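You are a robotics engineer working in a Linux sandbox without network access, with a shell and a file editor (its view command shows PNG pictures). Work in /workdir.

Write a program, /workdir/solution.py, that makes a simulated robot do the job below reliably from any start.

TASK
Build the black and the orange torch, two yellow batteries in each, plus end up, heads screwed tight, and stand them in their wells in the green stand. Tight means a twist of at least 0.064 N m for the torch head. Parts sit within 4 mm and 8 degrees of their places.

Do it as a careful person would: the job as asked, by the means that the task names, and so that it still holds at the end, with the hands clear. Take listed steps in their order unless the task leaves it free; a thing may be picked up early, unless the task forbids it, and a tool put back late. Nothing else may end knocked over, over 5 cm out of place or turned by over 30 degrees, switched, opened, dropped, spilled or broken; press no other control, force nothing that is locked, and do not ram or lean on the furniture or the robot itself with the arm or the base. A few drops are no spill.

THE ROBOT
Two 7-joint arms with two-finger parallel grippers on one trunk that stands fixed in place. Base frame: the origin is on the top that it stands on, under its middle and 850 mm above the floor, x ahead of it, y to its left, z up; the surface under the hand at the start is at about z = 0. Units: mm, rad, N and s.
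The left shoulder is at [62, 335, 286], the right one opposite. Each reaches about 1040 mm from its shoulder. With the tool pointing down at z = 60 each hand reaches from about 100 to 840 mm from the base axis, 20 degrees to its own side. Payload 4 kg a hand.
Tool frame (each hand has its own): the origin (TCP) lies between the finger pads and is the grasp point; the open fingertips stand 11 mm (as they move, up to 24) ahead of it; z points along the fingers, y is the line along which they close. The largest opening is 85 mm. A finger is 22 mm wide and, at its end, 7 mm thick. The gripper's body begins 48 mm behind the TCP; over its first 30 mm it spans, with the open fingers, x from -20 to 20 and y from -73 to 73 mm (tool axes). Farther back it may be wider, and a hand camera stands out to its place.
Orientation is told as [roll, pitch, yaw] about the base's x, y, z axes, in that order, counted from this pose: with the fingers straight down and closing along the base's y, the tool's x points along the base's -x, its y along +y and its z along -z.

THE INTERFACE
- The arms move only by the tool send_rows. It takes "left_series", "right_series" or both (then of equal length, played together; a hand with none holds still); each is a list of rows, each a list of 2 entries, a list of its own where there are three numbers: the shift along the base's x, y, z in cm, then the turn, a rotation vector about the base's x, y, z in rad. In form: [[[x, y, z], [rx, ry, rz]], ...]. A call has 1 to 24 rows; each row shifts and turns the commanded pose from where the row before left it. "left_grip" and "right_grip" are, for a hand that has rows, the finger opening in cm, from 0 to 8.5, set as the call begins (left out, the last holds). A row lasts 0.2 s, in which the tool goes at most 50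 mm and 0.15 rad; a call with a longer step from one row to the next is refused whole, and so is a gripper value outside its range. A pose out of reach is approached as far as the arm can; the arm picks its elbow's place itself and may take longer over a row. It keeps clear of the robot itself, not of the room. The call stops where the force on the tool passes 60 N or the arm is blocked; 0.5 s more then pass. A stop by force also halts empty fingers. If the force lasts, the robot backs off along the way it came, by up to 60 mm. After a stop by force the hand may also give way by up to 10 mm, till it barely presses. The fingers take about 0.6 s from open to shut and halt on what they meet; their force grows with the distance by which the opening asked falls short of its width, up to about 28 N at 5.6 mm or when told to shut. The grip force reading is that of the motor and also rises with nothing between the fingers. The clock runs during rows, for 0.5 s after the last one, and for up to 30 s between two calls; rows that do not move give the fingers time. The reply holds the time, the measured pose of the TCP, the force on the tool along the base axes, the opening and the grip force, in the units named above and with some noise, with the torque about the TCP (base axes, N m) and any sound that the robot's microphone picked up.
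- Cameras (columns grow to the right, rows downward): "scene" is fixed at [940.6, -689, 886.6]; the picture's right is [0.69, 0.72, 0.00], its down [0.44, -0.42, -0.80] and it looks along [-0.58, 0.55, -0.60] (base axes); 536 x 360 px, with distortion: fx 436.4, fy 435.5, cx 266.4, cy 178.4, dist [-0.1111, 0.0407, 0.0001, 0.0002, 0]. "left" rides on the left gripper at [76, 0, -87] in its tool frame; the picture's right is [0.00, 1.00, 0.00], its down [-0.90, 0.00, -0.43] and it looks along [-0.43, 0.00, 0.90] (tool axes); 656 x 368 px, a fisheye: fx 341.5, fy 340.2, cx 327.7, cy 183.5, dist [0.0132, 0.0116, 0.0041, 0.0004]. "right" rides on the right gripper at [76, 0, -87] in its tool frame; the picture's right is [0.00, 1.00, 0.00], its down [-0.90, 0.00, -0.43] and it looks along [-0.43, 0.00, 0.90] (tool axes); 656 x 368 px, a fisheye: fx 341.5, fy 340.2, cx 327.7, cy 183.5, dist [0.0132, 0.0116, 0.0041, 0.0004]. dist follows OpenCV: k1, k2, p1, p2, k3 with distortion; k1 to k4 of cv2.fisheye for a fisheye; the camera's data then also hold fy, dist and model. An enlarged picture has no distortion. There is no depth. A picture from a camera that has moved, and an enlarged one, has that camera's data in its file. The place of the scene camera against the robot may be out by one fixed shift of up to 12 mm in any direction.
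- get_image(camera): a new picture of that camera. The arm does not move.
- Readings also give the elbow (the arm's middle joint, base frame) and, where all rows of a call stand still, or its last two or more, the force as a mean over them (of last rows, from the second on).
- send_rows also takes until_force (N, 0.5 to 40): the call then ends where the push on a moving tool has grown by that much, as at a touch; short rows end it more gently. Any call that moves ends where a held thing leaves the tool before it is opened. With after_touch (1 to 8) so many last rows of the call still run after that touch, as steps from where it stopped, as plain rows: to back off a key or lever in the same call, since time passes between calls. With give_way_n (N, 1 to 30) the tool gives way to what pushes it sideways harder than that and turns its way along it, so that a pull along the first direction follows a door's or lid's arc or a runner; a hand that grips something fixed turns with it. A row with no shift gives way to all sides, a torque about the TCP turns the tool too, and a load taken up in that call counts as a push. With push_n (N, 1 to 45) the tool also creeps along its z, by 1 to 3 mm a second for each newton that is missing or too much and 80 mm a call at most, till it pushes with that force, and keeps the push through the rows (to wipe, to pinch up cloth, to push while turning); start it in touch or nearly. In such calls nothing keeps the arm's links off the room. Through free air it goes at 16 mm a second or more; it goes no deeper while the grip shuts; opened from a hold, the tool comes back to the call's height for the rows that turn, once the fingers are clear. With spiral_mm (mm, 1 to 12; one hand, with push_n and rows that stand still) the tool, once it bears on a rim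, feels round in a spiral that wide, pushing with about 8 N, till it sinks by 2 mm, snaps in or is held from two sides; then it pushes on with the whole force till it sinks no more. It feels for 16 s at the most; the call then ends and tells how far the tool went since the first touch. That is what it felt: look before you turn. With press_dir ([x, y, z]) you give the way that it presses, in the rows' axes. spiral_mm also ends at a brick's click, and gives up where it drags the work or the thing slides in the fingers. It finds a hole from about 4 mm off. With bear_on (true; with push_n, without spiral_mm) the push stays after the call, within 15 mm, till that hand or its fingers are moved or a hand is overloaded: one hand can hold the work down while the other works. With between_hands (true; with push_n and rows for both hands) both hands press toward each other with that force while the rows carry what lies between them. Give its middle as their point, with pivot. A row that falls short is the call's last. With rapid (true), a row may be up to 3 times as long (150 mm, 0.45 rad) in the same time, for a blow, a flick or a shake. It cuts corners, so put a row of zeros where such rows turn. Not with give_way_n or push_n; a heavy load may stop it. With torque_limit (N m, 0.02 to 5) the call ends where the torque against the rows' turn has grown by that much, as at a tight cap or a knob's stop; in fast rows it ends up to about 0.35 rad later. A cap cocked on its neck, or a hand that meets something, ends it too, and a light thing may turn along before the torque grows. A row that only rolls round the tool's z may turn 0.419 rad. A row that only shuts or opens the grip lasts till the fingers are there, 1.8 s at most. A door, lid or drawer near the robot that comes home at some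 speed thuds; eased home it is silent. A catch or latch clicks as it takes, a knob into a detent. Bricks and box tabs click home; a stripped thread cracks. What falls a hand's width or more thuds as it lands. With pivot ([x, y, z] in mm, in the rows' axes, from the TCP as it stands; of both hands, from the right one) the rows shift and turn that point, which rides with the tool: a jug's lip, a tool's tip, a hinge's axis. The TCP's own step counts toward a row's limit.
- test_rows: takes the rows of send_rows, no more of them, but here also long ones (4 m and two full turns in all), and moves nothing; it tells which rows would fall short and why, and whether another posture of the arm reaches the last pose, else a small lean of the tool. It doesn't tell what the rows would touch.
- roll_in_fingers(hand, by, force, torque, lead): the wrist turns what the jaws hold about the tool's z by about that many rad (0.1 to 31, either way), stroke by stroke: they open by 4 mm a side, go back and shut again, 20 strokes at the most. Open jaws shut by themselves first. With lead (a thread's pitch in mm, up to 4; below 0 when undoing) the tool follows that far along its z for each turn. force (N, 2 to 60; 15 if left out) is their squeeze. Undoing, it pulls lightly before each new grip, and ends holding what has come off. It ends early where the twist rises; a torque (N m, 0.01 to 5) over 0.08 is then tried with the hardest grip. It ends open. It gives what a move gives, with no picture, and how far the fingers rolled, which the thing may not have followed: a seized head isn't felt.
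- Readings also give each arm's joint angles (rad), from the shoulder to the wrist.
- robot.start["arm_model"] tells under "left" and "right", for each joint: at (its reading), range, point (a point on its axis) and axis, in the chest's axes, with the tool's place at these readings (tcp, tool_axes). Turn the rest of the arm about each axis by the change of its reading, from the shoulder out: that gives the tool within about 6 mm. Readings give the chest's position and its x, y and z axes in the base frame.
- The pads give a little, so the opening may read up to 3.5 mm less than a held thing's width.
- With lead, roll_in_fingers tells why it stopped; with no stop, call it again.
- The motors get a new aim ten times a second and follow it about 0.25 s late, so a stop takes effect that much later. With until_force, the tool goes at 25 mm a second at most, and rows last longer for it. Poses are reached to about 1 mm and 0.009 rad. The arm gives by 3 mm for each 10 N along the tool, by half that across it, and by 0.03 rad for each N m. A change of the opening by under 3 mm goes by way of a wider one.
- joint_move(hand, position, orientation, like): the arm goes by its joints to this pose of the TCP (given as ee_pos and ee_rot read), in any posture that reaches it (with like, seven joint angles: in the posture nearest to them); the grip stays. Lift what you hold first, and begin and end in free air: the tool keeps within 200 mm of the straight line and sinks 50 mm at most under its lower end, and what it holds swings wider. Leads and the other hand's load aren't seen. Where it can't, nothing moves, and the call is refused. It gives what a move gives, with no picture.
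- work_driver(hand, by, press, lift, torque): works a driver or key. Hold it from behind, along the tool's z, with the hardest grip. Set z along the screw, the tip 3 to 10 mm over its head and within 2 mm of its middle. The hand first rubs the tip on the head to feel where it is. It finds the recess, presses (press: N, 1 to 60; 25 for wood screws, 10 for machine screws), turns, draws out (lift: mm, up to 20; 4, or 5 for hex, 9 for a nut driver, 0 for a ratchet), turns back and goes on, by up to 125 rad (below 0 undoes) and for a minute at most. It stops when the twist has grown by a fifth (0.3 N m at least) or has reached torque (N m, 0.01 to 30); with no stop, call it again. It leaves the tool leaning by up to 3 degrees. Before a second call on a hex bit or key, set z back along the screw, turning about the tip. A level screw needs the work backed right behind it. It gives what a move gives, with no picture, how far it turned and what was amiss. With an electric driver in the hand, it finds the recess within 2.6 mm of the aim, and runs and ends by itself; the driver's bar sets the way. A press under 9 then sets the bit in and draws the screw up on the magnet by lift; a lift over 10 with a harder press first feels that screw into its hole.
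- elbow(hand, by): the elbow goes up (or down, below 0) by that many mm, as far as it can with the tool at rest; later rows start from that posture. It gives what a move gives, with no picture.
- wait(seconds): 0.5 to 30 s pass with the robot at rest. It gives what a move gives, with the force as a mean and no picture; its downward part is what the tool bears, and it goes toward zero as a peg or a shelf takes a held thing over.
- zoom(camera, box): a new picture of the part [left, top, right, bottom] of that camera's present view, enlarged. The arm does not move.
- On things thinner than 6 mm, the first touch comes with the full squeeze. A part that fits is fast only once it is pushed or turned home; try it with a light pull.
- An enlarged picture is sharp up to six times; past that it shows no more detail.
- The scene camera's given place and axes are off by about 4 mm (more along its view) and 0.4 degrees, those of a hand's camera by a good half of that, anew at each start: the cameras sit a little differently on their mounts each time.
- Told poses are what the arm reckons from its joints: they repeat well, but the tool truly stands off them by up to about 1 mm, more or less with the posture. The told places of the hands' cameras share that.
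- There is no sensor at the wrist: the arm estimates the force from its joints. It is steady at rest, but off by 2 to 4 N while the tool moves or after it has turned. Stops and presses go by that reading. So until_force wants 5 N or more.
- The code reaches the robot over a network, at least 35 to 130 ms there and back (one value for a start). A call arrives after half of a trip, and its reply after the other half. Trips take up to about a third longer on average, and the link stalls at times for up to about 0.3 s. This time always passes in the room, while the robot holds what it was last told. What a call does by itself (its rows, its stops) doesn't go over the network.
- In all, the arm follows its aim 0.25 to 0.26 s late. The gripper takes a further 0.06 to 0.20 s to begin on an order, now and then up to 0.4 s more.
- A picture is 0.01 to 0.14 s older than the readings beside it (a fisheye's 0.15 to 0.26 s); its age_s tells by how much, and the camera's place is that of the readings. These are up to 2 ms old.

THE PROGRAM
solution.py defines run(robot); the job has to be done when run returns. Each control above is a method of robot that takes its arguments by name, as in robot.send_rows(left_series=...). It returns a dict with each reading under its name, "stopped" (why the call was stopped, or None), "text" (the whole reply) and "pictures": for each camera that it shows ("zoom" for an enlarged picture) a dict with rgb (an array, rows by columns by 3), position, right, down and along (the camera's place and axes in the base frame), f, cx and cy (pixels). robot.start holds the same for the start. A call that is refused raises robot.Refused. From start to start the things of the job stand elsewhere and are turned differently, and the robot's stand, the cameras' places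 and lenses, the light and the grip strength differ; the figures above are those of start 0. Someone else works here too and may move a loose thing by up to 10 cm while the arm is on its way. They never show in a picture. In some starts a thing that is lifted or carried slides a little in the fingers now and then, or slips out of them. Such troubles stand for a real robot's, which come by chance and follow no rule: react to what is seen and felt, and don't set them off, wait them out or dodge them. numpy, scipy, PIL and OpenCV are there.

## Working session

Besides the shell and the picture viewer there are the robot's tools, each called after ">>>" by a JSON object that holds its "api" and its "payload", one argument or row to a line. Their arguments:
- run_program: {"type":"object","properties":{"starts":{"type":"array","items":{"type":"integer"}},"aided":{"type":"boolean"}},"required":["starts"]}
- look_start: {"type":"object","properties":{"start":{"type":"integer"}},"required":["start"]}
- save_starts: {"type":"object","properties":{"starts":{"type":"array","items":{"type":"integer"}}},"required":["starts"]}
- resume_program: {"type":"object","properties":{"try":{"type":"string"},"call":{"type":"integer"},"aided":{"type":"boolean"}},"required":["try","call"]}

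Start 0 reads:
clock: 0.0
left_ee_pos: [365.5, 89.6, 347.9]
left_ee_rot: [0.0, -0.001, -0.002]
left_wrist_force: [0.0, 0.0, 0.0]
left_moment: [0.0, 0.0, 0.0]
left_grip_width: 85.1
left_grasp_force: 0.1
left_joint angles: [0.422, 0.199, -0.302, 1.513, 0.061, 1.438, 2.416]
left_elbow: [136.9, 302.1, 698.9]
right_ee_pos: [423.8, -177.7, 362.6]
right_ee_rot: [0.0, 0.0, 0.0]
right_wrist_force: [0.0, 0.0, 0.0]
right_moment: [0.0, 0.0, 0.0]
right_grip_width: 85.1
right_grasp_force: 0.1
right_joint angles: [-0.279, 0.312, -0.935, 1.438, 0.25, 1.517, 2.494]
right_elbow: [176.9, -371.8, 688.2]
chest position: [-0.1, -0.1, 286.1]
chest axes: [[1.0, -0.0002, 0.0], [0.0002, 1.0, 0.0], [0.0, 0.0, 1.0]]
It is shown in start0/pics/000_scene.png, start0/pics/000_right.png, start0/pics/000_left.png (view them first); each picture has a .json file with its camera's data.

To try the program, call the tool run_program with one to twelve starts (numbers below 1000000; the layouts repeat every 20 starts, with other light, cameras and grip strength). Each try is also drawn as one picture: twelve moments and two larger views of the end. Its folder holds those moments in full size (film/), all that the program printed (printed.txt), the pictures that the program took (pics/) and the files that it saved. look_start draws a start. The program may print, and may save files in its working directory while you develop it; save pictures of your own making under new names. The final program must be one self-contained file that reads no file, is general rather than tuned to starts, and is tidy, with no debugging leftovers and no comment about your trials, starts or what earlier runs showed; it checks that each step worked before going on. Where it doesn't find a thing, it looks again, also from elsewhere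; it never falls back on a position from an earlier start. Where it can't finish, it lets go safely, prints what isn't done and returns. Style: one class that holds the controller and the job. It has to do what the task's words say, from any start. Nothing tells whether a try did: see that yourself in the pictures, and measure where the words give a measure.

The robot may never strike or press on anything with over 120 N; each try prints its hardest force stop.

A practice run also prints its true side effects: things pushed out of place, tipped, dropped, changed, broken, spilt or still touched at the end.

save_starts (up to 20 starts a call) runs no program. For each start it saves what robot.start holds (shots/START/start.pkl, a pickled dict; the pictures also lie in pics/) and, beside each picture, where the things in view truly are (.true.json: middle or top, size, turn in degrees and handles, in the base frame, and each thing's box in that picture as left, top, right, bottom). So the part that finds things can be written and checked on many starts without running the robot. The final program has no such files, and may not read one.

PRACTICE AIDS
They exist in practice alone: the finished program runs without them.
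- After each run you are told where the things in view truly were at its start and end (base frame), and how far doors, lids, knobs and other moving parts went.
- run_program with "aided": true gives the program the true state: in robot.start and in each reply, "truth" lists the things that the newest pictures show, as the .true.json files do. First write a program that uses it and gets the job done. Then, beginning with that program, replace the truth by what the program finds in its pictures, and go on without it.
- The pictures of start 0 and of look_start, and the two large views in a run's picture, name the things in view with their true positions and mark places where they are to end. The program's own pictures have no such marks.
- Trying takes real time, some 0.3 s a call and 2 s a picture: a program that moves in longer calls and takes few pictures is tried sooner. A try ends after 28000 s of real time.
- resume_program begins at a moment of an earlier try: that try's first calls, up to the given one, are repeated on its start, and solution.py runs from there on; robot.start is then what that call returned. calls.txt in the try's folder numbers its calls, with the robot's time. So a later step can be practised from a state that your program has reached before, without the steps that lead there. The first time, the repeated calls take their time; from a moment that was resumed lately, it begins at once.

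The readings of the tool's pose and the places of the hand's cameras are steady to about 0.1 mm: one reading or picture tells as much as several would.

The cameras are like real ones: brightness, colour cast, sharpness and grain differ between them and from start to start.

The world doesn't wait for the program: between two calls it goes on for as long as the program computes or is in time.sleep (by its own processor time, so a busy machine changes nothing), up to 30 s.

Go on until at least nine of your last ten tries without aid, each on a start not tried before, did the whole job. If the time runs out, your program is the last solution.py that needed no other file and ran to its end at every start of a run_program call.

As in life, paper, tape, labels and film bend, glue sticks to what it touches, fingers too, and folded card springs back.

```bash
cd /workdir; ls -laR . | head -50; cat start0/pics/*.json; nproc; free -g; python3 -c "import cv2, scipy, numpy; print(cv2.__version__, scipy.__version__, numpy.__version__)"; pip list 2>/dev/null
```

```text
.:
total 16
drwxr-xr-x  4 agent agent 4096 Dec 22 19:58 .
drwxr-xr-x 22 root  root  4096 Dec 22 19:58 ..
drwxr-xr-x  2 agent agent 4096 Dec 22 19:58 pics
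drwxr-xr-x  3 agent agent 4096 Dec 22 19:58 start0

./pics:
total 8
drwxr-xr-x 2 agent agent 4096 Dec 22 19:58 .
drwxr-xr-x 4 agent agent 4096 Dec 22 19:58 ..

./start0:
total 12
drwxr-xr-x 3 agent agent 4096 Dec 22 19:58 .
drwxr-xr-x 4 agent agent 4096 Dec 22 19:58 ..
drwxr-xr-x 2 agent agent 4096 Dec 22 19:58 pics

./start0/pics:
total 1260
drwxr-xr-x 2 agent agent   4096 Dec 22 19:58 .
drwxr-xr-x 3 agent agent   4096 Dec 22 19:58 ..
-rw-r--r-- 1 agent agent    265 Jan  1  1970 000_left.json
-rw-r--r-- 1 agent agent 432949 Jan  1  1970 000_left.png
-rw-r--r-- 1 agent agent    267 Jan  1  1970 000_right.json
-rw-r--r-- 1 agent agent 408156 Jan  1  1970 000_right.png
-rw-r--r-- 1 agent agent    273 Jan  1  1970 000_scene.json
-rw-r--r-- 1 agent agent 424097 Jan  1  1970 000_scene.png
{"position": [290.9, 90.7, 433.5], "right": [0.002, 1.0, -0.002], "down": [0.9014, -0.001, 0.4329], "along": [0.4329, -0.0026, -0.9014], "f": 341.5, "cx": 327.7, "cy": 183.5, "fy": 340.2, "dist": [0.0132, 0.0116, 0.0041, 0.0004], "model": "fisheye", "age_s": 0.239}{"position": [347.9, -178.2, 449.3], "right": [0.0011, 1.0, -0.0021], "down": [0.9024, -0.0, 0.4309], "along": [0.4309, -0.0025, -0.9024], "f": 341.5, "cx": 327.7, "cy": 183.5, "fy": 340.2, "dist": [0.0132, 0.0116, 0.0041, 0.0004], "model": "fisheye", "age_s": 0.212}{"position": [940.6, -689.0, 886.6], "right": [0.6902, 0.7236, 0.0], "down": [0.4364, -0.4163, -0.7977], "along": [-0.5772, 0.5506, -0.6031], "f": 436.4, "cx": 266.4, "cy": 178.4, "fy": 435.5, "dist": [-0.1111, 0.0407, 0.0001, 0.0002, 0], "model": "radial", "age_s": 0.075}2
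               total        used        free      shared  buff/cache   available
Mem:               3           0           3           0           0           3
Swap:              0           0           0
4.12.0 1.16.1 2.3.5
```

View /workdir/start0/pics/000_scene.png

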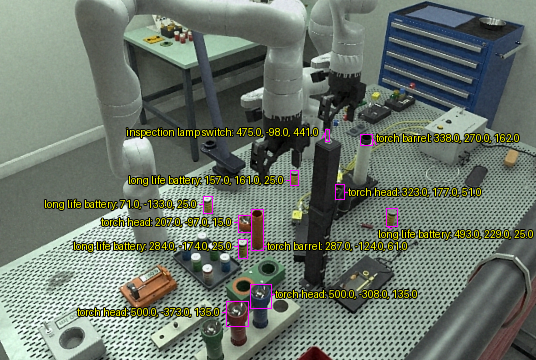

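View /workdir/start0/pics/000_right.png

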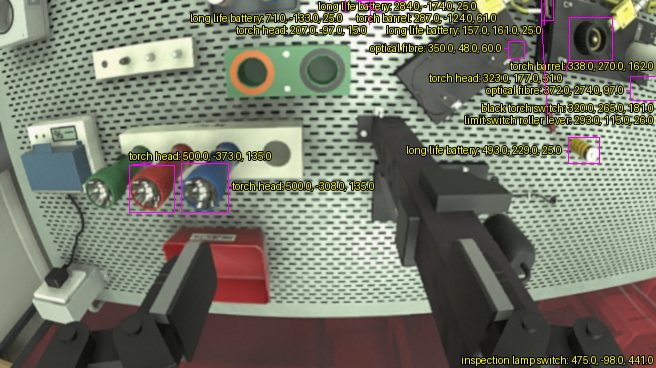

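View /workdir/start0/pics/000_left.png

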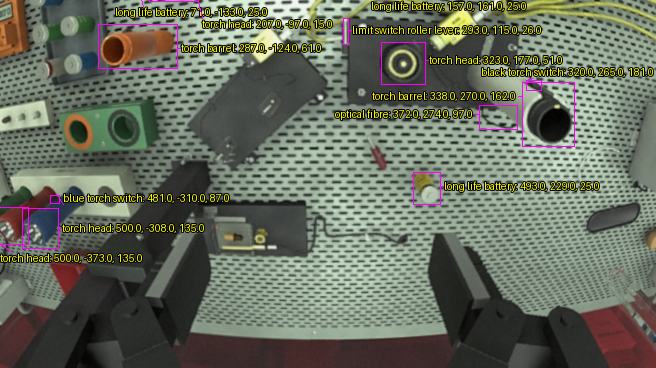

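>>> {"api": "save_starts", "payload": {
  "starts": [0,1,2,3,4,5,6,7,8,9,10,11,12,13,14,15,16,17,18,19]
}}

```text
shots/0: start.pkl, pics/000_scene.true.json, pics/000_right.true.json, pics/000_left.true.json
shots/1: start.pkl, pics/000_scene.true.json, pics/000_right.true.json, pics/000_left.true.json
shots/2: start.pkl, pics/000_scene.true.json, pics/000_right.true.json, pics/000_left.true.json
shots/3: start.pkl, pics/000_scene.true.json, pics/000_right.true.json, pics/000_left.true.json
shots/4: start.pkl, pics/000_scene.true.json, pics/000_right.true.json, pics/000_left.true.json
shots/5: start.pkl, pics/000_scene.true.json, pics/000_right.true.json, pics/000_left.true.json
shots/6: start.pkl, pics/000_scene.true.json, pics/000_right.true.json, pics/000_left.true.json
shots/7: start.pkl, pics/000_scene.true.json, pics/000_right.true.json, pics/000_left.true.json
shots/8: start.pkl, pics/000_scene.true.json, pics/000_right.true.json, pics/000_left.true.json
shots/9: start.pkl, pics/000_scene.true.json, pics/000_right.true.json, pics/000_left.true.json
shots/10: start.pkl, pics/000_scene.true.json, pics/000_right.true.json, pics/000_left.true.json
shots/11: start.pkl, pics/000_scene.true.json, pics/000_right.true.json, pics/000_left.true.json
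shots/12: start.pkl, pics/000_scene.true.json, pics/000_right.true.json, pics/000_left.true.json
shots/13: start.pkl, pics/000_scene.true.json, pics/000_right.true.json, pics/000_left.true.json
shots/14: start.pkl, pics/000_scene.true.json, pics/000_right.true.json, pics/000_left.true.json
shots/15: start.pkl, pics/000_scene.true.json, pics/000_right.true.json, pics/000_left.true.json
shots/16: start.pkl, pics/000_scene.true.json, pics/000_right.true.json, pics/000_left.true.json
shots/17: start.pkl, pics/000_scene.true.json, pics/000_right.true.json, pics/000_left.true.json
shots/18: start.pkl, pics/000_scene.true.json, pics/000_right.true.json, pics/000_left.true.json
shots/19: start.pkl, pics/000_scene.true.json, pics/000_right.true.json, pics/000_left.true.json
```

```bash
cd /workdir; ls -R shots/0; for c in scene left right; do echo $c; python3 -c "
import json
d=json.load(open('shots/0/pics/000_$c.true.json'))
if isinstance(d,list):
    for x in d: print(x)
else: print(json.dumps(d)[:6000])
"; done; python3 -c "
import pickle
s=pickle.load(open('shots/0/start.pkl','rb'))
for k,v in s.items():
    if k=='pictures':
        for c,p in v.items(): print(c,{kk:(vv if kk!='rgb' else vv.shape) for kk,vv in p.items()})
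    else: print(k,v)
"
```

```text
shots/0:
pics
start.pkl

shots/0/pics:
000_left.json
000_left.png
000_left.true.json
000_right.json
000_right.png
000_right.true.json
000_scene.json
000_scene.png
000_scene.true.json
scene
{"time_s": 0.0, "things": [{"name": "torch barrel", "centre": [338.0, 270.0, 162.0], "size": [33.0, 34.0, 122.0], "yaw": -81.0, "tilt": 8, "foot_top_z": [99.0, 226.0], "box": [360, 134, 372, 145]}, {"name": "long life battery", "centre": [493.0, 229.0, 25.0], "size": [26.0, 26.0, 50.0], "yaw": -31.0, "tilt": 0, "foot_top_z": [0.0, 50.0], "box": [386, 208, 397, 226]}, {"name": "long life battery", "centre": [284.0, -174.0, 25.0], "size": [26.0, 26.0, 50.0], "yaw": -2.0, "tilt": 0, "foot_top_z": [0.0, 50.0], "box": [238, 239, 247, 258]}, {"name": "torch barrel", "centre": [287.0, -124.0, 61.0], "size": [33.0, 34.0, 122.0], "yaw": -67.0, "tilt": 0, "foot_top_z": [0.0, 122.0], "box": [251, 209, 263, 250]}, {"name": "long life battery", "centre": [71.0, -133.0, 25.0], "size": [26.0, 26.0, 50.0], "yaw": 52.0, "tilt": 0, "foot_top_z": [0.0, 50.0], "box": [203, 196, 212, 213]}, {"name": "long life battery", "centre": [157.0, 161.0, 25.0], "size": [26.0, 26.0, 50.0], "yaw": 106.0, "tilt": 0, "foot_top_z": [0.0, 50.0], "box": [290, 170, 298, 185]}, {"name": "torch head", "centre": [323.0, 177.0, 51.0], "size": [43.0, 43.0, 30.0], "yaw": -90.0, "tilt": 180, "foot_top_z": [36.0, 66.0], "box": [335, 184, 344, 199]}, {"name": "torch head", "centre": [207.0, -97.0, 15.0], "size": [43.0, 43.0, 30.0], "yaw": -87.0, "tilt": 0, "foot_top_z": [0.0, 30.0], "box": [238, 215, 251, 232]}, {"name": "inspection lamp switch", "centre": [475.0, -98.0, 441.0], "handles": [[473.0, -98.0, 446.0]], "moves": "turns", "axis": [0.0, 1.0, 0.0], "pivot": [479.0, -98.0, 428.0], "now": -18.0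, "shut_open": [-18.0, 18.0], "box": [325, 129, 329, 141]}, {"name": "black torch switch", "centre": [320.0, 265.0, 181.0], "handles": [[319.0, 265.0, 181.0]], "moves": "slides", "axis": [0.07, -0.12, 0.99], "now": -0.0, "shut_open": [0.0, 7.0]}, {"name": "torch head", "centre": [500.0, -308.0, 135.0], "size": [43.0, 43.0, 30.0], "yaw": -82.0, "tilt": 0, "foot_top_z": [120.0, 150.0], "box": [250, 284, 271, 308]}, {"name": "optical fibre", "centre": [350.0, 48.0, 60.0], "corners": [[366.0, 32.0, 79.0], [345.0, 56.0, 33.0], [345.0, 56.0, 33.0], [366.0, 32.0, 79.0]], "top_z": 79.0}, {"name": "torch head", "centre": [500.0, -373.0, 135.0], "size": [43.0, 43.0, 30.0], "yaw": -102.0, "tilt": 0, "foot_top_z": [120.0, 150.0], "box": [226, 301, 248, 326]}, {"name": "blue torch switch", "centre": [481.0, -310.0, 87.0], "handles": [[479.0, -311.0, 87.0]], "moves": "slides", "axis": [0.0, 0.0, 1.0], "now": 0.0, "shut_open": [0.0, 7.0]}, {"name": "optical fibre", "centre": [372.0, 274.0, 97.0], "corners": [[376.0, 269.0, 100.0], [368.0, 283.0, 48.0], [359.0, 276.0, 144.0], [375.0, 269.0, 95.0]], "top_z": 145.0}, {"name": "limit switch roller lever", "centre": [293.0, 115.0, 26.0], "moves": "turns", "axis": [0.0, 1.0, 0.0], "pivot": [275.0, 114.0, 21.0], "now": -0.0, "shut_open": [0.0, 9.0]}]}
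left
{"time_s": 0.0, "things": [{"name": "torch barrel", "centre": [338.0, 270.0, 162.0], "size": [33.0, 34.0, 122.0], "yaw": -81.0, "tilt": 8, "foot_top_z": [99.0, 226.0], "box": [522, 82, 574, 146]}, {"name": "long life battery", "centre": [493.0, 229.0, 25.0], "size": [26.0, 26.0, 50.0], "yaw": -31.0, "tilt": 0, "foot_top_z": [0.0, 50.0], "box": [413, 172, 440, 204]}, {"name": "long life battery", "centre": [284.0, -174.0, 25.0], "size": [26.0, 26.0, 50.0], "yaw": -2.0, "tilt": 0, "foot_top_z": [0.0, 50.0]}, {"name": "torch barrel", "centre": [287.0, -124.0, 61.0], "size": [33.0, 34.0, 122.0], "yaw": -67.0, "tilt": 0, "foot_top_z": [0.0, 122.0], "box": [98, 24, 177, 68]}, {"name": "long life battery", "centre": [71.0, -133.0, 25.0], "size": [26.0, 26.0, 50.0], "yaw": 52.0, "tilt": 0, "foot_top_z": [0.0, 50.0], "box": [115, -141, 172, -92]}, {"name": "long life battery", "centre": [157.0, 161.0, 25.0], "size": [26.0, 26.0, 50.0], "yaw": 106.0, "tilt": 0, "foot_top_z": [0.0, 50.0], "box": [371, -92, 404, -58]}, {"name": "torch head", "centre": [323.0, 177.0, 51.0], "size": [43.0, 43.0, 30.0], "yaw": -90.0, "tilt": 180, "foot_top_z": [36.0, 66.0], "box": [381, 42, 425, 84]}, {"name": "torch head", "centre": [207.0, -97.0, 15.0], "size": [43.0, 43.0, 30.0], "yaw": -87.0, "tilt": 0, "foot_top_z": [0.0, 30.0], "box": [149, -44, 198, 1]}, {"name": "inspection lamp switch", "centre": [475.0, -98.0, 441.0], "handles": [[473.0, -98.0, 446.0]], "moves": "turns", "axis": [0.0, 1.0, 0.0], "pivot": [479.0, -98.0, 428.0], "now": -18.0, "shut_open": [-18.0, 18.0]}, {"name": "black torch switch", "centre": [320.0, 265.0, 181.0], "handles": [[319.0, 265.0, 181.0]], "moves": "slides", "axis": [0.07, -0.12, 0.99], "now": -0.0, "shut_open": [0.0, 7.0], "box": [526, 80, 541, 90]}, {"name":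 "torch head", "centre": [500.0, -308.0, 135.0], "size": [43.0, 43.0, 30.0], "yaw": -82.0, "tilt": 0, "foot_top_z": [120.0, 150.0], "box": [22, 208, 58, 248]}, {"name": "optical fibre", "centre": [350.0, 48.0, 60.0], "corners": [[366.0, 32.0, 79.0], [345.0, 56.0, 33.0], [345.0, 56.0, 33.0], [366.0, 32.0, 79.0]], "top_z": 79.0}, {"name": "torch head", "centre": [500.0, -373.0, 135.0], "size": [43.0, 43.0, 30.0], "yaw": -102.0, "tilt": 0, "foot_top_z": [120.0, 150.0], "box": [-4, 207, 28, 244]}, {"name": "blue torch switch", "centre": [481.0, -310.0, 87.0], "handles": [[479.0, -311.0, 87.0]], "moves": "slides", "axis": [0.0, 0.0, 1.0], "now": 0.0, "shut_open": [0.0, 7.0], "box": [50, 195, 59, 203]}, {"name": "optical fibre", "centre": [372.0, 274.0, 97.0], "corners": [[376.0, 269.0, 100.0], [368.0, 283.0, 48.0], [359.0, 276.0, 144.0], [375.0, 269.0, 95.0]], "top_z": 145.0, "box": [479, 105, 517, 129]}, {"name": "limit switch roller lever", "centre": [293.0, 115.0, 26.0], "moves": "turns", "axis": [0.0, 1.0, 0.0], "pivot": [275.0, 114.0, 21.0], "now": -0.0, "shut_open": [0.0, 9.0], "box": [343, 18, 348, 44]}]}
right
{"time_s": 0.0, "things": [{"name": "torch barrel", "centre": [338.0, 270.0, 162.0], "size": [33.0, 34.0, 122.0], "yaw": -81.0, "tilt": 8, "foot_top_z": [99.0, 226.0], "box": [707, 65, 728, 103]}, {"name": "long life battery", "centre": [493.0, 229.0, 25.0], "size": [26.0, 26.0, 50.0], "yaw": -31.0, "tilt": 0, "foot_top_z": [0.0, 50.0], "box": [568, 137, 599, 163]}, {"name": "long life battery", "centre": [284.0, -174.0, 25.0], "size": [26.0, 26.0, 50.0], "yaw": -2.0, "tilt": 0, "foot_top_z": [0.0, 50.0], "box": [318, -35, 341, -9]}, {"name": "torch barrel", "centre": [287.0, -124.0, 61.0], "size": [33.0, 34.0, 122.0], "yaw": -67.0, "tilt": 0, "foot_top_z": [0.0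, 122.0], "box": [356, -49, 406, 0]}, {"name": "long life battery", "centre": [71.0, -133.0, 25.0], "size": [26.0, 26.0, 50.0], "yaw": 52.0, "tilt": 0, "foot_top_z": [0.0, 50.0], "box": [349, -196, 381, -158]}, {"name": "long life battery", "centre": [157.0, 161.0, 25.0], "size": [26.0, 26.0, 50.0], "yaw": 106.0, "tilt": 0, "foot_top_z": [0.0, 50.0], "box": [548, -103, 604, -53]}, {"name": "torch head", "centre": [323.0, 177.0, 51.0], "size": [43.0, 43.0, 30.0], "yaw": -90.0, "tilt": 180, "foot_top_z": [36.0, 66.0], "box": [569, 17, 612, 60]}, {"name": "torch head", "centre": [207.0, -97.0, 15.0], "size": [43.0, 43.0, 30.0], "yaw": -87.0, "tilt": 0, "foot_top_z": [0.0, 30.0], "box": [373, -98, 418, -55]}, {"name": "inspection lamp switch", "centre": [475.0, -98.0, 441.0], "handles": [[473.0, -98.0, 446.0]], "moves": "turns", "axis": [0.0, 1.0, 0.0], "pivot": [479.0, -98.0, 428.0], "now": -18.0, "shut_open": [-18.0, 18.0], "box": [540, 486, 576, 523]}, {"name": "black torch switch", "centre": [320.0, 265.0, 181.0], "handles": [[319.0, 265.0, 181.0]], "moves": "slides", "axis": [0.07, -0.12, 0.99], "now": -0.0, "shut_open": [0.0, 7.0], "box": [700, 57, 713, 66]}, {"name": "torch head", "centre": [500.0, -308.0, 135.0], "size": [43.0, 43.0, 30.0], "yaw": -82.0, "tilt": 0, "foot_top_z": [120.0, 150.0], "box": [181, 163, 228, 212]}, {"name": "optical fibre", "centre": [350.0, 48.0, 60.0], "corners": [[366.0, 32.0, 79.0], [345.0, 56.0, 33.0], [345.0, 56.0, 33.0], [366.0, 32.0, 79.0]], "top_z": 79.0, "box": [508, 41, 524, 58]}, {"name": "torch head", "centre": [500.0, -373.0, 135.0], "size": [43.0, 43.0, 30.0], "yaw": -102.0, "tilt": 0, "foot_top_z": [120.0, 150.0], "box": [129, 165, 174, 212]}, {"name": "blue torch switch", "centre": [481.0, -310.0, 87.0], "handles": [[479.0,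 -311.0, 87.0]], "moves": "slides", "axis": [0.0, 0.0, 1.0], "now": 0.0, "shut_open": [0.0, 7.0]}, {"name": "optical fibre", "centre": [372.0, 274.0, 97.0], "corners": [[376.0, 269.0, 100.0], [368.0, 283.0, 48.0], [359.0, 276.0, 144.0], [375.0, 269.0, 95.0]], "top_z": 145.0, "box": [630, 76, 683, 100]}, {"name": "limit switch roller lever", "centre": [293.0, 115.0, 26.0], "moves": "turns", "axis": [0.0, 1.0, 0.0], "pivot": [275.0, 114.0, 21.0], "now": -0.0, "shut_open": [0.0, 9.0], "box": [541, -7, 553, 20]}]}
stopped None
text clock: 0.0
left_ee_pos: [365.5, 89.6, 347.9]
left_ee_rot: [0.0, -0.001, -0.002]
left_wrist_force: [0.0, 0.0, 0.0]
left_moment: [0.0, 0.0, 0.0]
left_grip_width: 85.1
left_grasp_force: 0.1
left_joint angles: [0.422, 0.199, -0.302, 1.513, 0.061, 1.438, 2.416]
left_elbow: [136.9, 302.1, 698.9]
right_ee_pos: [423.8, -177.7, 362.6]
right_ee_rot: [0.0, 0.0, 0.0]
right_wrist_force: [0.0, 0.0, 0.0]
right_moment: [0.0, 0.0, 0.0]
right_grip_width: 85.1
right_grasp_force: 0.1
right_joint angles: [-0.279, 0.312, -0.935, 1.438, 0.25, 1.517, 2.494]
right_elbow: [176.9, -371.8, 688.2]
chest position: [-0.1, -0.1, 286.1]
chest axes: [[1.0, -0.0002, 0.0], [0.0002, 1.0, 0.0], [0.0, 0.0, 1.0]]
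clock 0.0
left_ee_pos [365.5, 89.6, 347.9]
left_ee_rot [0.0, -0.001, -0.002]
left_wrist_force [0.0, 0.0, 0.0]
left_moment [0.0, 0.0, 0.0]
left_grip_width 85.1
left_grasp_force 0.1
left_joint angles [0.422, 0.199, -0.302, 1.513, 0.061, 1.438, 2.416]
left_elbow [136.9, 302.1, 698.9]
right_ee_pos [423.8, -177.7, 362.6]
right_ee_rot [0.0, 0.0, 0.0]
right_wrist_force [0.0, 0.0, 0.0]
right_moment [0.0, 0.0, 0.0]
right_grip_width 85.1
right_grasp_force 0.1
right_joint angles [-0.279, 0.312, -0.935, 1.438, 0.25, 1.517, 2.494]
right_elbow [176.9, -371.8, 688.2]
chest position [-0.1, -0.1, 286.1]
chest axes [[1.0, -0.0002, 0.0], [0.0002, 1.0, 0.0], [0.0, 0.0, 1.0]]
scene {'position': array([ 940.6, -689. ,  886.6]), 'right': array([0.6902, 0.7236, 0.    ]), 'down': array([ 0.4364, -0.4163, -0.7977]), 'along': array([-0.5772,  0.5506, -0.6031]), 'f': 436.4, 'cx': 266.4, 'cy': 178.4, 'fy': 435.5, 'dist': array([-1.111e-01,  4.070e-02,  1.000e-04,  2.000e-04,  0.000e+00]), 'model': 'radial', 'age_s': 0.075, 'rgb': (360, 536, 3)}
right {'position': array([ 347.9, -178.2,  449.3]), 'right': array([ 0.0011,  1.    , -0.0021]), 'down': array([ 0.9024, -0.    ,  0.4309]), 'along': array([ 0.4309, -0.0025, -0.9024]), 'f': 341.5, 'cx': 327.7, 'cy': 183.5, 'fy': 340.2, 'dist': array([0.0132, 0.0116, 0.0041, 0.0004]), 'model': 'fisheye', 'age_s': 0.212, 'rgb': (368, 656, 3)}
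left {'position': array([290.9,  90.7, 433.5]), 'right': array([ 0.002,  1.   , -0.002]), 'down': array([ 0.9014, -0.001 ,  0.4329]), 'along': array([ 0.4329, -0.0026, -0.9014]), 'f': 341.5, 'cx': 327.7, 'cy': 183.5, 'fy': 340.2, 'dist': array([0.0132, 0.0116, 0.0041, 0.0004]), 'model': 'fisheye', 'age_s': 0.239, 'rgb': (368, 656, 3)}
arm_model {'left': {'at': [0.42254, 0.19897, -0.30194, 1.5132, 0.06039, 1.43728, 2.41554], 'range': [[-3.05433, 3.05433], [-2.19911, 2.19911], [-3.05433, 3.05433], [0.03491, 2.53073], [-3.05433, 3.05433], [-2.04204, 2.04204], [-3.05433, 3.05433]], 'point': [[60.0, 330.0, -128.3], [62.2, 334.9, 0.0], [102.8, 323.7, 206.3], [136.5, 301.8, 412.9], [286.7, 159.8, 385.7], [365.1, 89.9, 371.7], [365.2, 89.8, 204.3]], 'axis': [[0.0, 0.0, -1.0], [0.41, 0.9121, 0.0], [0.1803, -0.0811, 0.9803], [0.6573, 0.7513, -0.0588], [0.7409, -0.6585, -0.132], [0.6644, 0.7473, 0.0011], [0.0015, 0.0001, -1.0]], 'slides': [False, False, False, False, False, False, False], 'tcp': [365.5, 89.8, 62.2], 'tool_axes': [[-1.0, 0.0007, -0.0015], [0.0007, 1.0, 0.0001], [0.0015, 0.0001, -1.0]]}, 'right': {'at': [-0.27925, 0.31241, -0.93619, 1.43833, 0.25045, 1.51652, 2.49477], 'range': [[-3.05433, 3.05433], [-2.19911, 2.19911], [-3.05433, 3.05433], [0.03491, 2.53073], [-3.05433, 3.05433], [-2.04204, 2.04204], [-3.05433, 3.05433]], 'point': [[60.0, -330.0, -128.3], [58.5, -335.2, 0.0], [118.9, -359.1, 200.2], [177.4, -372.0, 402.0], [339.8, -241.5, 392.1], [424.1, -177.6, 386.3], [423.9, -177.5, 218.9]], 'axis': [[0.0, 0.0, 1.0], [0.2756, 0.9613, 0.0], [-0.2955, 0.0847, -0.9516], [-0.5732, 0.7811, 0.2475], [-0.7966, -0.602, 0.0549], [-0.6029, 0.7978, 0.0001], [0.0006, 0.0003, 1.0]], 'slides': [False, False, False, False, False, False, False], 'tcp': [423.8, -177.6, 76.8], 'tool_axes':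 [[-1.0, -0.0003, 0.0006], [-0.0003, 1.0, -0.0003], [-0.0006, -0.0003, -1.0]]}}
```

```bash
cd /workdir; mkdir -p v; cat > tl.py <<'E'
import json,glob
for s in range(20):
    seen={}
    for c in ['scene','left','right']:
        for t in json.load(open(f'shots/{s}/pics/000_{c}.true.json'))['things']:
            seen[(t['name'],tuple(t.get('centre',[])))]=t
    print('---',s)
    for k,t in sorted(seen.items()):
        if 'fibre' in k[0]: continue
        print('  ',k[0],[int(v) for v in k[1]],t.get('size',''),'yaw',t.get('yaw'),'tilt',t.get('tilt'),t.get('foot_top_z',''))
E
python3 tl.py | head -150
python3 -c "
import cv2,numpy as np
for c in ['scene','left','right']:
    im=cv2.imread(f'shots/0/pics/000_{c}.png'); cv2.imwrite(f'v/s0_{c}.png',cv2.resize(im,None,fx=2.5,fy=2.5,interpolation=cv2.INTER_CUBIC))
"
```

```text
--- 0
   black torch switch [320, 265, 181]  yaw None tilt None 
   blue torch switch [481, -310, 87]  yaw None tilt None 
   inspection lamp switch [475, -98, 441]  yaw None tilt None 
   limit switch roller lever [293, 115, 26]  yaw None tilt None 
   long life battery [71, -133, 25] [26.0, 26.0, 50.0] yaw 52.0 tilt 0 [0.0, 50.0]
   long life battery [157, 161, 25] [26.0, 26.0, 50.0] yaw 106.0 tilt 0 [0.0, 50.0]
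   long life battery [284, -174, 25] [26.0, 26.0, 50.0] yaw -2.0 tilt 0 [0.0, 50.0]
   long life battery [493, 229, 25] [26.0, 26.0, 50.0] yaw -31.0 tilt 0 [0.0, 50.0]
   torch barrel [287, -124, 61] [33.0, 34.0, 122.0] yaw -67.0 tilt 0 [0.0, 122.0]
   torch barrel [338, 270, 162] [33.0, 34.0, 122.0] yaw -81.0 tilt 8 [99.0, 226.0]
   torch head [207, -97, 15] [43.0, 43.0, 30.0] yaw -87.0 tilt 0 [0.0, 30.0]
   torch head [323, 177, 51] [43.0, 43.0, 30.0] yaw -90.0 tilt 180 [36.0, 66.0]
   torch head [500, -373, 135] [43.0, 43.0, 30.0] yaw -102.0 tilt 0 [120.0, 150.0]
   torch head [500, -308, 135] [43.0, 43.0, 30.0] yaw -82.0 tilt 0 [120.0, 150.0]
--- 1
   banana plug [498, 59, 6] [12.0, 12.0, 53.0] yaw -62.0 tilt 90 [-2.0, 13.0]
   black torch switch [370, 165, 181]  yaw None tilt None 
   limit switch roller lever [343, 15, 26]  yaw None tilt None 
   long life battery [205, -276, 25] [26.0, 26.0, 50.0] yaw 170.0 tilt 0 [0.0, 50.0]
   long life battery [217, -198, 25] [26.0, 26.0, 50.0] yaw -85.0 tilt 0 [0.0, 50.0]
   long life battery [261, 125, 25] [26.0, 26.0, 50.0] yaw -134.0 tilt 0 [0.0, 50.0]
   long life battery [272, -200, 25] [26.0, 26.0, 50.0] yaw 123.0 tilt 0 [0.0, 50.0]
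   orange torch switch [203, -102, 79]  yaw None tilt None 
   sprung fixture plate [374, 145, 57]  yaw None tilt None 
   torch barrel [188, -91, 61] [33.0, 34.0, 122.0] yaw 55.0 tilt 0 [0.0, 122.0]
   torch barrel [388, 170, 162] [33.0, 34.0, 122.0] yaw -81.0 tilt 8 [99.0, 226.0]
   torch head [330, -262, 15] [43.0, 43.0, 30.0] yaw -65.0 tilt 0 [0.0, 30.0]
   torch head [373, 77, 51] [43.0, 43.0, 30.0] yaw -90.0 tilt 180 [36.0, 66.0]
--- 2
   black torch switch [370, 115, 181]  yaw None tilt None 
   blue torch switch [531, -460, 87]  yaw None tilt None 
   long life battery [29, -126, 25] [26.0, 26.0, 50.0] yaw 64.0 tilt 0 [0.0, 50.0]
   long life battery [209, -205, 25] [26.0, 26.0, 50.0] yaw 78.0 tilt 0 [0.0, 50.0]
   long life battery [285, 50, 25] [26.0, 26.0, 50.0] yaw 89.0 tilt 0 [0.0, 50.0]
   long life battery [401, -267, 25] [26.0, 26.0, 50.0] yaw -93.0 tilt 0 [0.0, 50.0]
   red torch switch [531, -519, 87]  yaw None tilt None 
   torch [549, -522, 69] [33.0, 34.0, 122.0] yaw -102.0 tilt 0 [8.0, 130.0]
   torch [549, -458, 69] [33.0, 34.0, 122.0] yaw -82.0 tilt 0 [8.0, 130.0]
   torch barrel [228, -124, 61] [33.0, 34.0, 122.0] yaw 7.0 tilt 0 [0.0, 122.0]
   torch barrel [388, 120, 162] [33.0, 34.0, 122.0] yaw -81.0 tilt 8 [99.0, 226.0]
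   torch head [273, -277, 15] [43.0, 43.0, 30.0] yaw -61.0 tilt 0 [0.0, 30.0]
   torch head [373, 27, 51] [43.0, 43.0, 30.0] yaw -90.0 tilt 180 [36.0, 66.0]
   torch head [550, -588, 135] [43.0, 43.0, 30.0] yaw -87.0 tilt 0 [120.0, 150.0]
   torch head [550, -523, 135] [43.0, 43.0, 30.0] yaw -102.0 tilt 0 [120.0, 150.0]
   torch head [550, -458, 135] [43.0, 43.0, 30.0] yaw -82.0 tilt 0 [120.0, 150.0]
--- 3
   banana plug [448, 159, 6] [12.0, 12.0, 53.0] yaw -62.0 tilt 90 [-2.0, 13.0]
   black torch switch [320, 265, 181]  yaw None tilt None 
   inspection lamp switch [475, -98, 441]  yaw None tilt None 
   long life battery [28, -136, 25] [26.0, 26.0, 50.0] yaw 139.0 tilt 0 [0.0, 50.0]
   long life battery [119, -51, 25] [26.0, 26.0, 50.0] yaw 20.0 tilt 0 [0.0, 50.0]
   long life battery [213, 200, 25] [26.0, 26.0, 50.0] yaw 135.0 tilt 0 [0.0, 50.0]
   long life battery [215, 48, 25] [26.0, 26.0, 50.0] yaw 21.0 tilt 0 [0.0, 50.0]
   sprung fixture plate [324, 245, 57]  yaw None tilt None 
   torch barrel [299, -130, 61] [33.0, 34.0, 122.0] yaw -44.0 tilt 0 [0.0, 122.0]
   torch barrel [338, 270, 162] [33.0, 34.0, 122.0] yaw -81.0 tilt 8 [99.0, 226.0]
   torch bulb [565, -43, 40] [12.0, 12.0, 29.0] yaw 160.0 tilt 96 [31.0, 49.0]
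   torch head [259, -57, 15] [43.0, 43.0, 30.0] yaw -81.0 tilt 0 [0.0, 30.0]
   torch head [323, 177, 51] [43.0, 43.0, 30.0] yaw -90.0 tilt 180 [36.0, 66.0]
--- 4
   banana plug [498, 109, 6] [12.0, 12.0, 53.0] yaw -62.0 tilt 90 [-2.0, 13.0]
   black torch switch [370, 215, 181]  yaw None tilt None 
   inspection lamp switch [525, -148, 441]  yaw None tilt None 
   limit switch roller lever [343, 65, 26]  yaw None tilt None 
   long life battery [247, -125, 25] [26.0, 26.0, 50.0] yaw 55.0 tilt 0 [0.0, 50.0]
   long life battery [276, 70, 25] [26.0, 26.0, 50.0] yaw -44.0 tilt 0 [0.0, 50.0]
   long life battery [284, -70, 25] [26.0, 26.0, 50.0] yaw 7.0 tilt 0 [0.0, 50.0]
   long life battery [430, -152, 25] [26.0, 26.0, 50.0] yaw -62.0 tilt 0 [0.0, 50.0]
   sprung fixture plate [374, 195, 57]  yaw None tilt None 
   torch barrel [165, -126, 61] [33.0, 34.0, 122.0] yaw 114.0 tilt 0 [0.0, 122.0]
   torch barrel [388, 220, 162] [33.0, 34.0, 122.0] yaw -81.0 tilt 8 [99.0, 226.0]
   torch head [260, -195, 15] [43.0, 43.0, 30.0] yaw -99.0 tilt 0 [0.0, 30.0]
   torch head [373, 127, 51] [43.0, 43.0, 30.0] yaw -90.0 tilt 180 [36.0, 66.0]
--- 5
   banana plug [448, 159, 6] [12.0, 12.0, 53.0] yaw -62.0 tilt 90 [-2.0, 13.0]
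   black torch switch [320, 265, 181]  yaw None tilt None 
   limit switch roller lever [293, 115, 26]  yaw None tilt None 
   long life battery [52, -186, 25] [26.0, 26.0, 50.0] yaw -12.0 tilt 0 [0.0, 50.0]
   long life battery [172, -122, 25] [26.0, 26.0, 50.0] yaw -176.0 tilt 0 [0.0, 50.0]
   long life battery [227, 124, 25] [26.0, 26.0, 50.0] yaw -79.0 tilt 0 [0.0, 50.0]
   long life battery [244, -77, 25] [26.0, 26.0, 50.0] yaw 82.0 tilt 0 [0.0, 50.0]
   sprung fixture plate [324, 245, 57]  yaw None tilt None 
   torch barrel [83, -67, 61] [33.0, 34.0, 122.0] yaw 130.0 tilt 0 [0.0, 122.0]
   torch barrel [338, 270, 162] [33.0, 34.0, 122.0] yaw -81.0 tilt 8 [99.0, 226.0]
   torch head [192, -17, 15] [43.0, 43.0, 30.0] yaw -39.0 tilt 0 [0.0, 30.0]
   torch head [323, 177, 51] [43.0, 43.0, 30.0] yaw -90.0 tilt 180 [36.0, 66.0]
   torch head [500, -308, 135] [43.0, 43.0, 30.0] yaw -82.0 tilt 0 [120.0, 150.0]
--- 6
   alkaline battery [297, -246, 29] [26.0, 26.0, 50.0] yaw -40.0 tilt 0 [4.0, 54.0]
   black torch switch [320, 265, 181]  yaw None tilt None 
   inspection lamp switch [475, -98, 441]  yaw None tilt None 
   long life battery [57, -163, 25] [26.0, 26.0, 50.0] yaw 114.0 tilt 0 [0.0, 50.0]
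   long life battery [266, -29, 25] [26.0, 26.0, 50.0] yaw -51.0 tilt 0 [0.0, 50.0]
   long life battery [302, -149, 25] [26.0, 26.0, 50.0] yaw 4.0 tilt 0 [0.0, 50.0]
   long life battery [311, -96, 25] [26.0, 26.0, 50.0] yaw -18.0 tilt 0 [0.0, 50.0]
   sprung fixture plate [324, 245, 57]  yaw None tilt None 
   torch barrel [110, 34, 61] [33.0, 34.0, 122.0] yaw 146.0 tilt 0 [0.0, 122.0]
   torch barrel [338, 270, 162] [33.0, 34.0, 122.0] yaw -81.0 tilt 8 [99.0, 226.0]
   torch head [238, -112, 15] [43.0, 43.0, 30.0] yaw -76.0 tilt 0 [0.0, 30.0]
   torch head [323, 177, 51] [43.0, 43.0, 30.0] yaw -90.0 tilt 180 [36.0, 66.0]
   torch head [500, -373, 135] [43.0, 43.0, 30.0] yaw -102.0 tilt 0 [120.0, 150.0]
   torch head [500, -308, 135] [43.0, 43.0, 30.0] yaw -82.0 tilt 0 [120.0, 150.0]
--- 7
   black torch switch [370, 165, 181]  yaw None tilt None 
   inspection lamp switch [525, -198, 441]  yaw None tilt None 
   limit switch roller lever [343, 15, 26]  yaw None tilt None 
   long life battery [145, -113, 25] [26.0, 26.0, 50.0] yaw -26.0 tilt 0 [0.0, 50.0]
   long life battery [262, 66, 25] [26.0, 26.0, 50.0] yaw 155.0 tilt 0 [0.0, 50.0]
   long life battery [311, -90, 25] [26.0, 26.0, 50.0] yaw 112.0 tilt 0 [0.0, 50.0]
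   long life battery [320, -242, 25] [26.0, 26.0, 50.0] yaw -50.0 tilt 0 [0.0, 50.0]
   orange torch switch [147, -213, 79]  yaw None tilt None 
   rechargeable battery [295, -344, 29] [26.0, 26.0, 50.0] yaw -90.0 tilt 0 [4.0, 54.0]
   sprung fixture plate [374, 145, 57]  yaw None tilt None 
   torch barrel [132, -226, 61] [33.0, 34.0, 122.0] yaw 130.0 tilt 0 [0.0, 122.0]
   torch barrel [388, 170, 162] [33.0, 34.0, 122.0] yaw -81.0 tilt 8 [99.0, 226.0]
   torch head [263, -176, 15] [43.0, 43.0, 30.0] yaw -89.0 tilt 0 [0.0, 30.0]
   torch head [373, 77, 51] [43.0, 43.0, 30.0] yaw -90.0 tilt 180 [36.0, 66.0]
--- 8
   black torch switch [320, 265, 181]  yaw None tilt None 
   limit switch roller lever [293, 115, 26]  yaw None tilt None 
   long life battery [150, 45, 25] [26.0, 26.0, 50.0] yaw -2.0 tilt 0 [0.0, 50.0]
   long life battery [186, 198, 25] [26.0, 26.0, 50.0] yaw -39.0 tilt 0 [0.0, 50.0]
   long life battery [207, 262, 25] [26.0, 26.0, 50.0] yaw 89.0 tilt 0 [0.0, 50.0]
   long life battery [474, 6, 25] [26.0, 26.0, 50.0] yaw -96.0 tilt 0 [0.0, 50.0]
   sprung fixture plate [324, 245, 57]  yaw None tilt None 
   torch barrel [74, -69, 61] [33.0, 34.0, 122.0] yaw 121.0 tilt 0 [0.0, 122.0]
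   torch barrel [338, 270, 162] [33.0, 34.0, 122.0] yaw -81.0 tilt 8 [99.0, 226.0]
   torch bulb [565, -43, 40] [12.0, 12.0, 29.0] yaw 160.0 tilt 96 [31.0, 49.0]
   torch head [153, -151, 15] [43.0, 43.0, 30.0] yaw -87.0 tilt 0 [0.0, 30.0]
   torch head [323, 177, 51] [43.0, 43.0, 30.0] yaw -90.0 tilt 180 [36.0, 66.0]
   white wire [482, 569, 2]  yaw None tilt None 
--- 9
   black torch switch [320, 365, 181]  yaw None tilt None 
   blue torch switch [481, -210, 87]  yaw None tilt None 
   inspection lamp switch [475, 2, 441]  yaw None tilt None 
   long life battery [67, 159, 25] [26.0, 26.0, 50.0] yaw -150.0 tilt 0 [0.0, 50.0]
   long life battery [213, 207, 25] [26.0, 26.0, 50.0] yaw 134.0 tilt 0 [0.0, 50.0]
   long life battery [265, 47, 25] [26.0, 26.0, 50.0] yaw 135.0 tilt 0 [0.0, 50.0]
   long life battery [267, -40, 25] [26.0, 26.0, 50.0] yaw -173.0 tilt 0 [0.0, 50.0]
   sprung fixture plate [324, 345, 57]  yaw None tilt None 
   torch barrel [-40, 97, 61] [33.0, 34.0, 122.0] yaw 127.0 tilt 0 [0.0, 122.0]
   torch barrel [338, 370, 162] [33.0, 34.0, 122.0] yaw -81.0 tilt 8 [99.0, 226.0]
   torch head [146, -41, 15] [43.0, 43.0, 30.0] yaw -52.0 tilt 0 [0.0, 30.0]
   torch head [323, 277, 51] [43.0, 43.0, 30.0] yaw -90.0 tilt 180 [36.0, 66.0]
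   torch head [500, -273, 135] [43.0, 43.0, 30.0] yaw -102.0 tilt 0 [120.0, 150.0]
   torch head [500, -208, 135] [43.0, 43.0, 30.0] yaw -82.0 tilt 0 [120.0, 150.0]
--- 10
   alkaline battery [347, -196, 29] [26.0, 26.0, 50.0] yaw -40.0 tilt 0 [4.0, 54.0]
   black torch switch [370, 315, 181]  yaw None tilt None 
```

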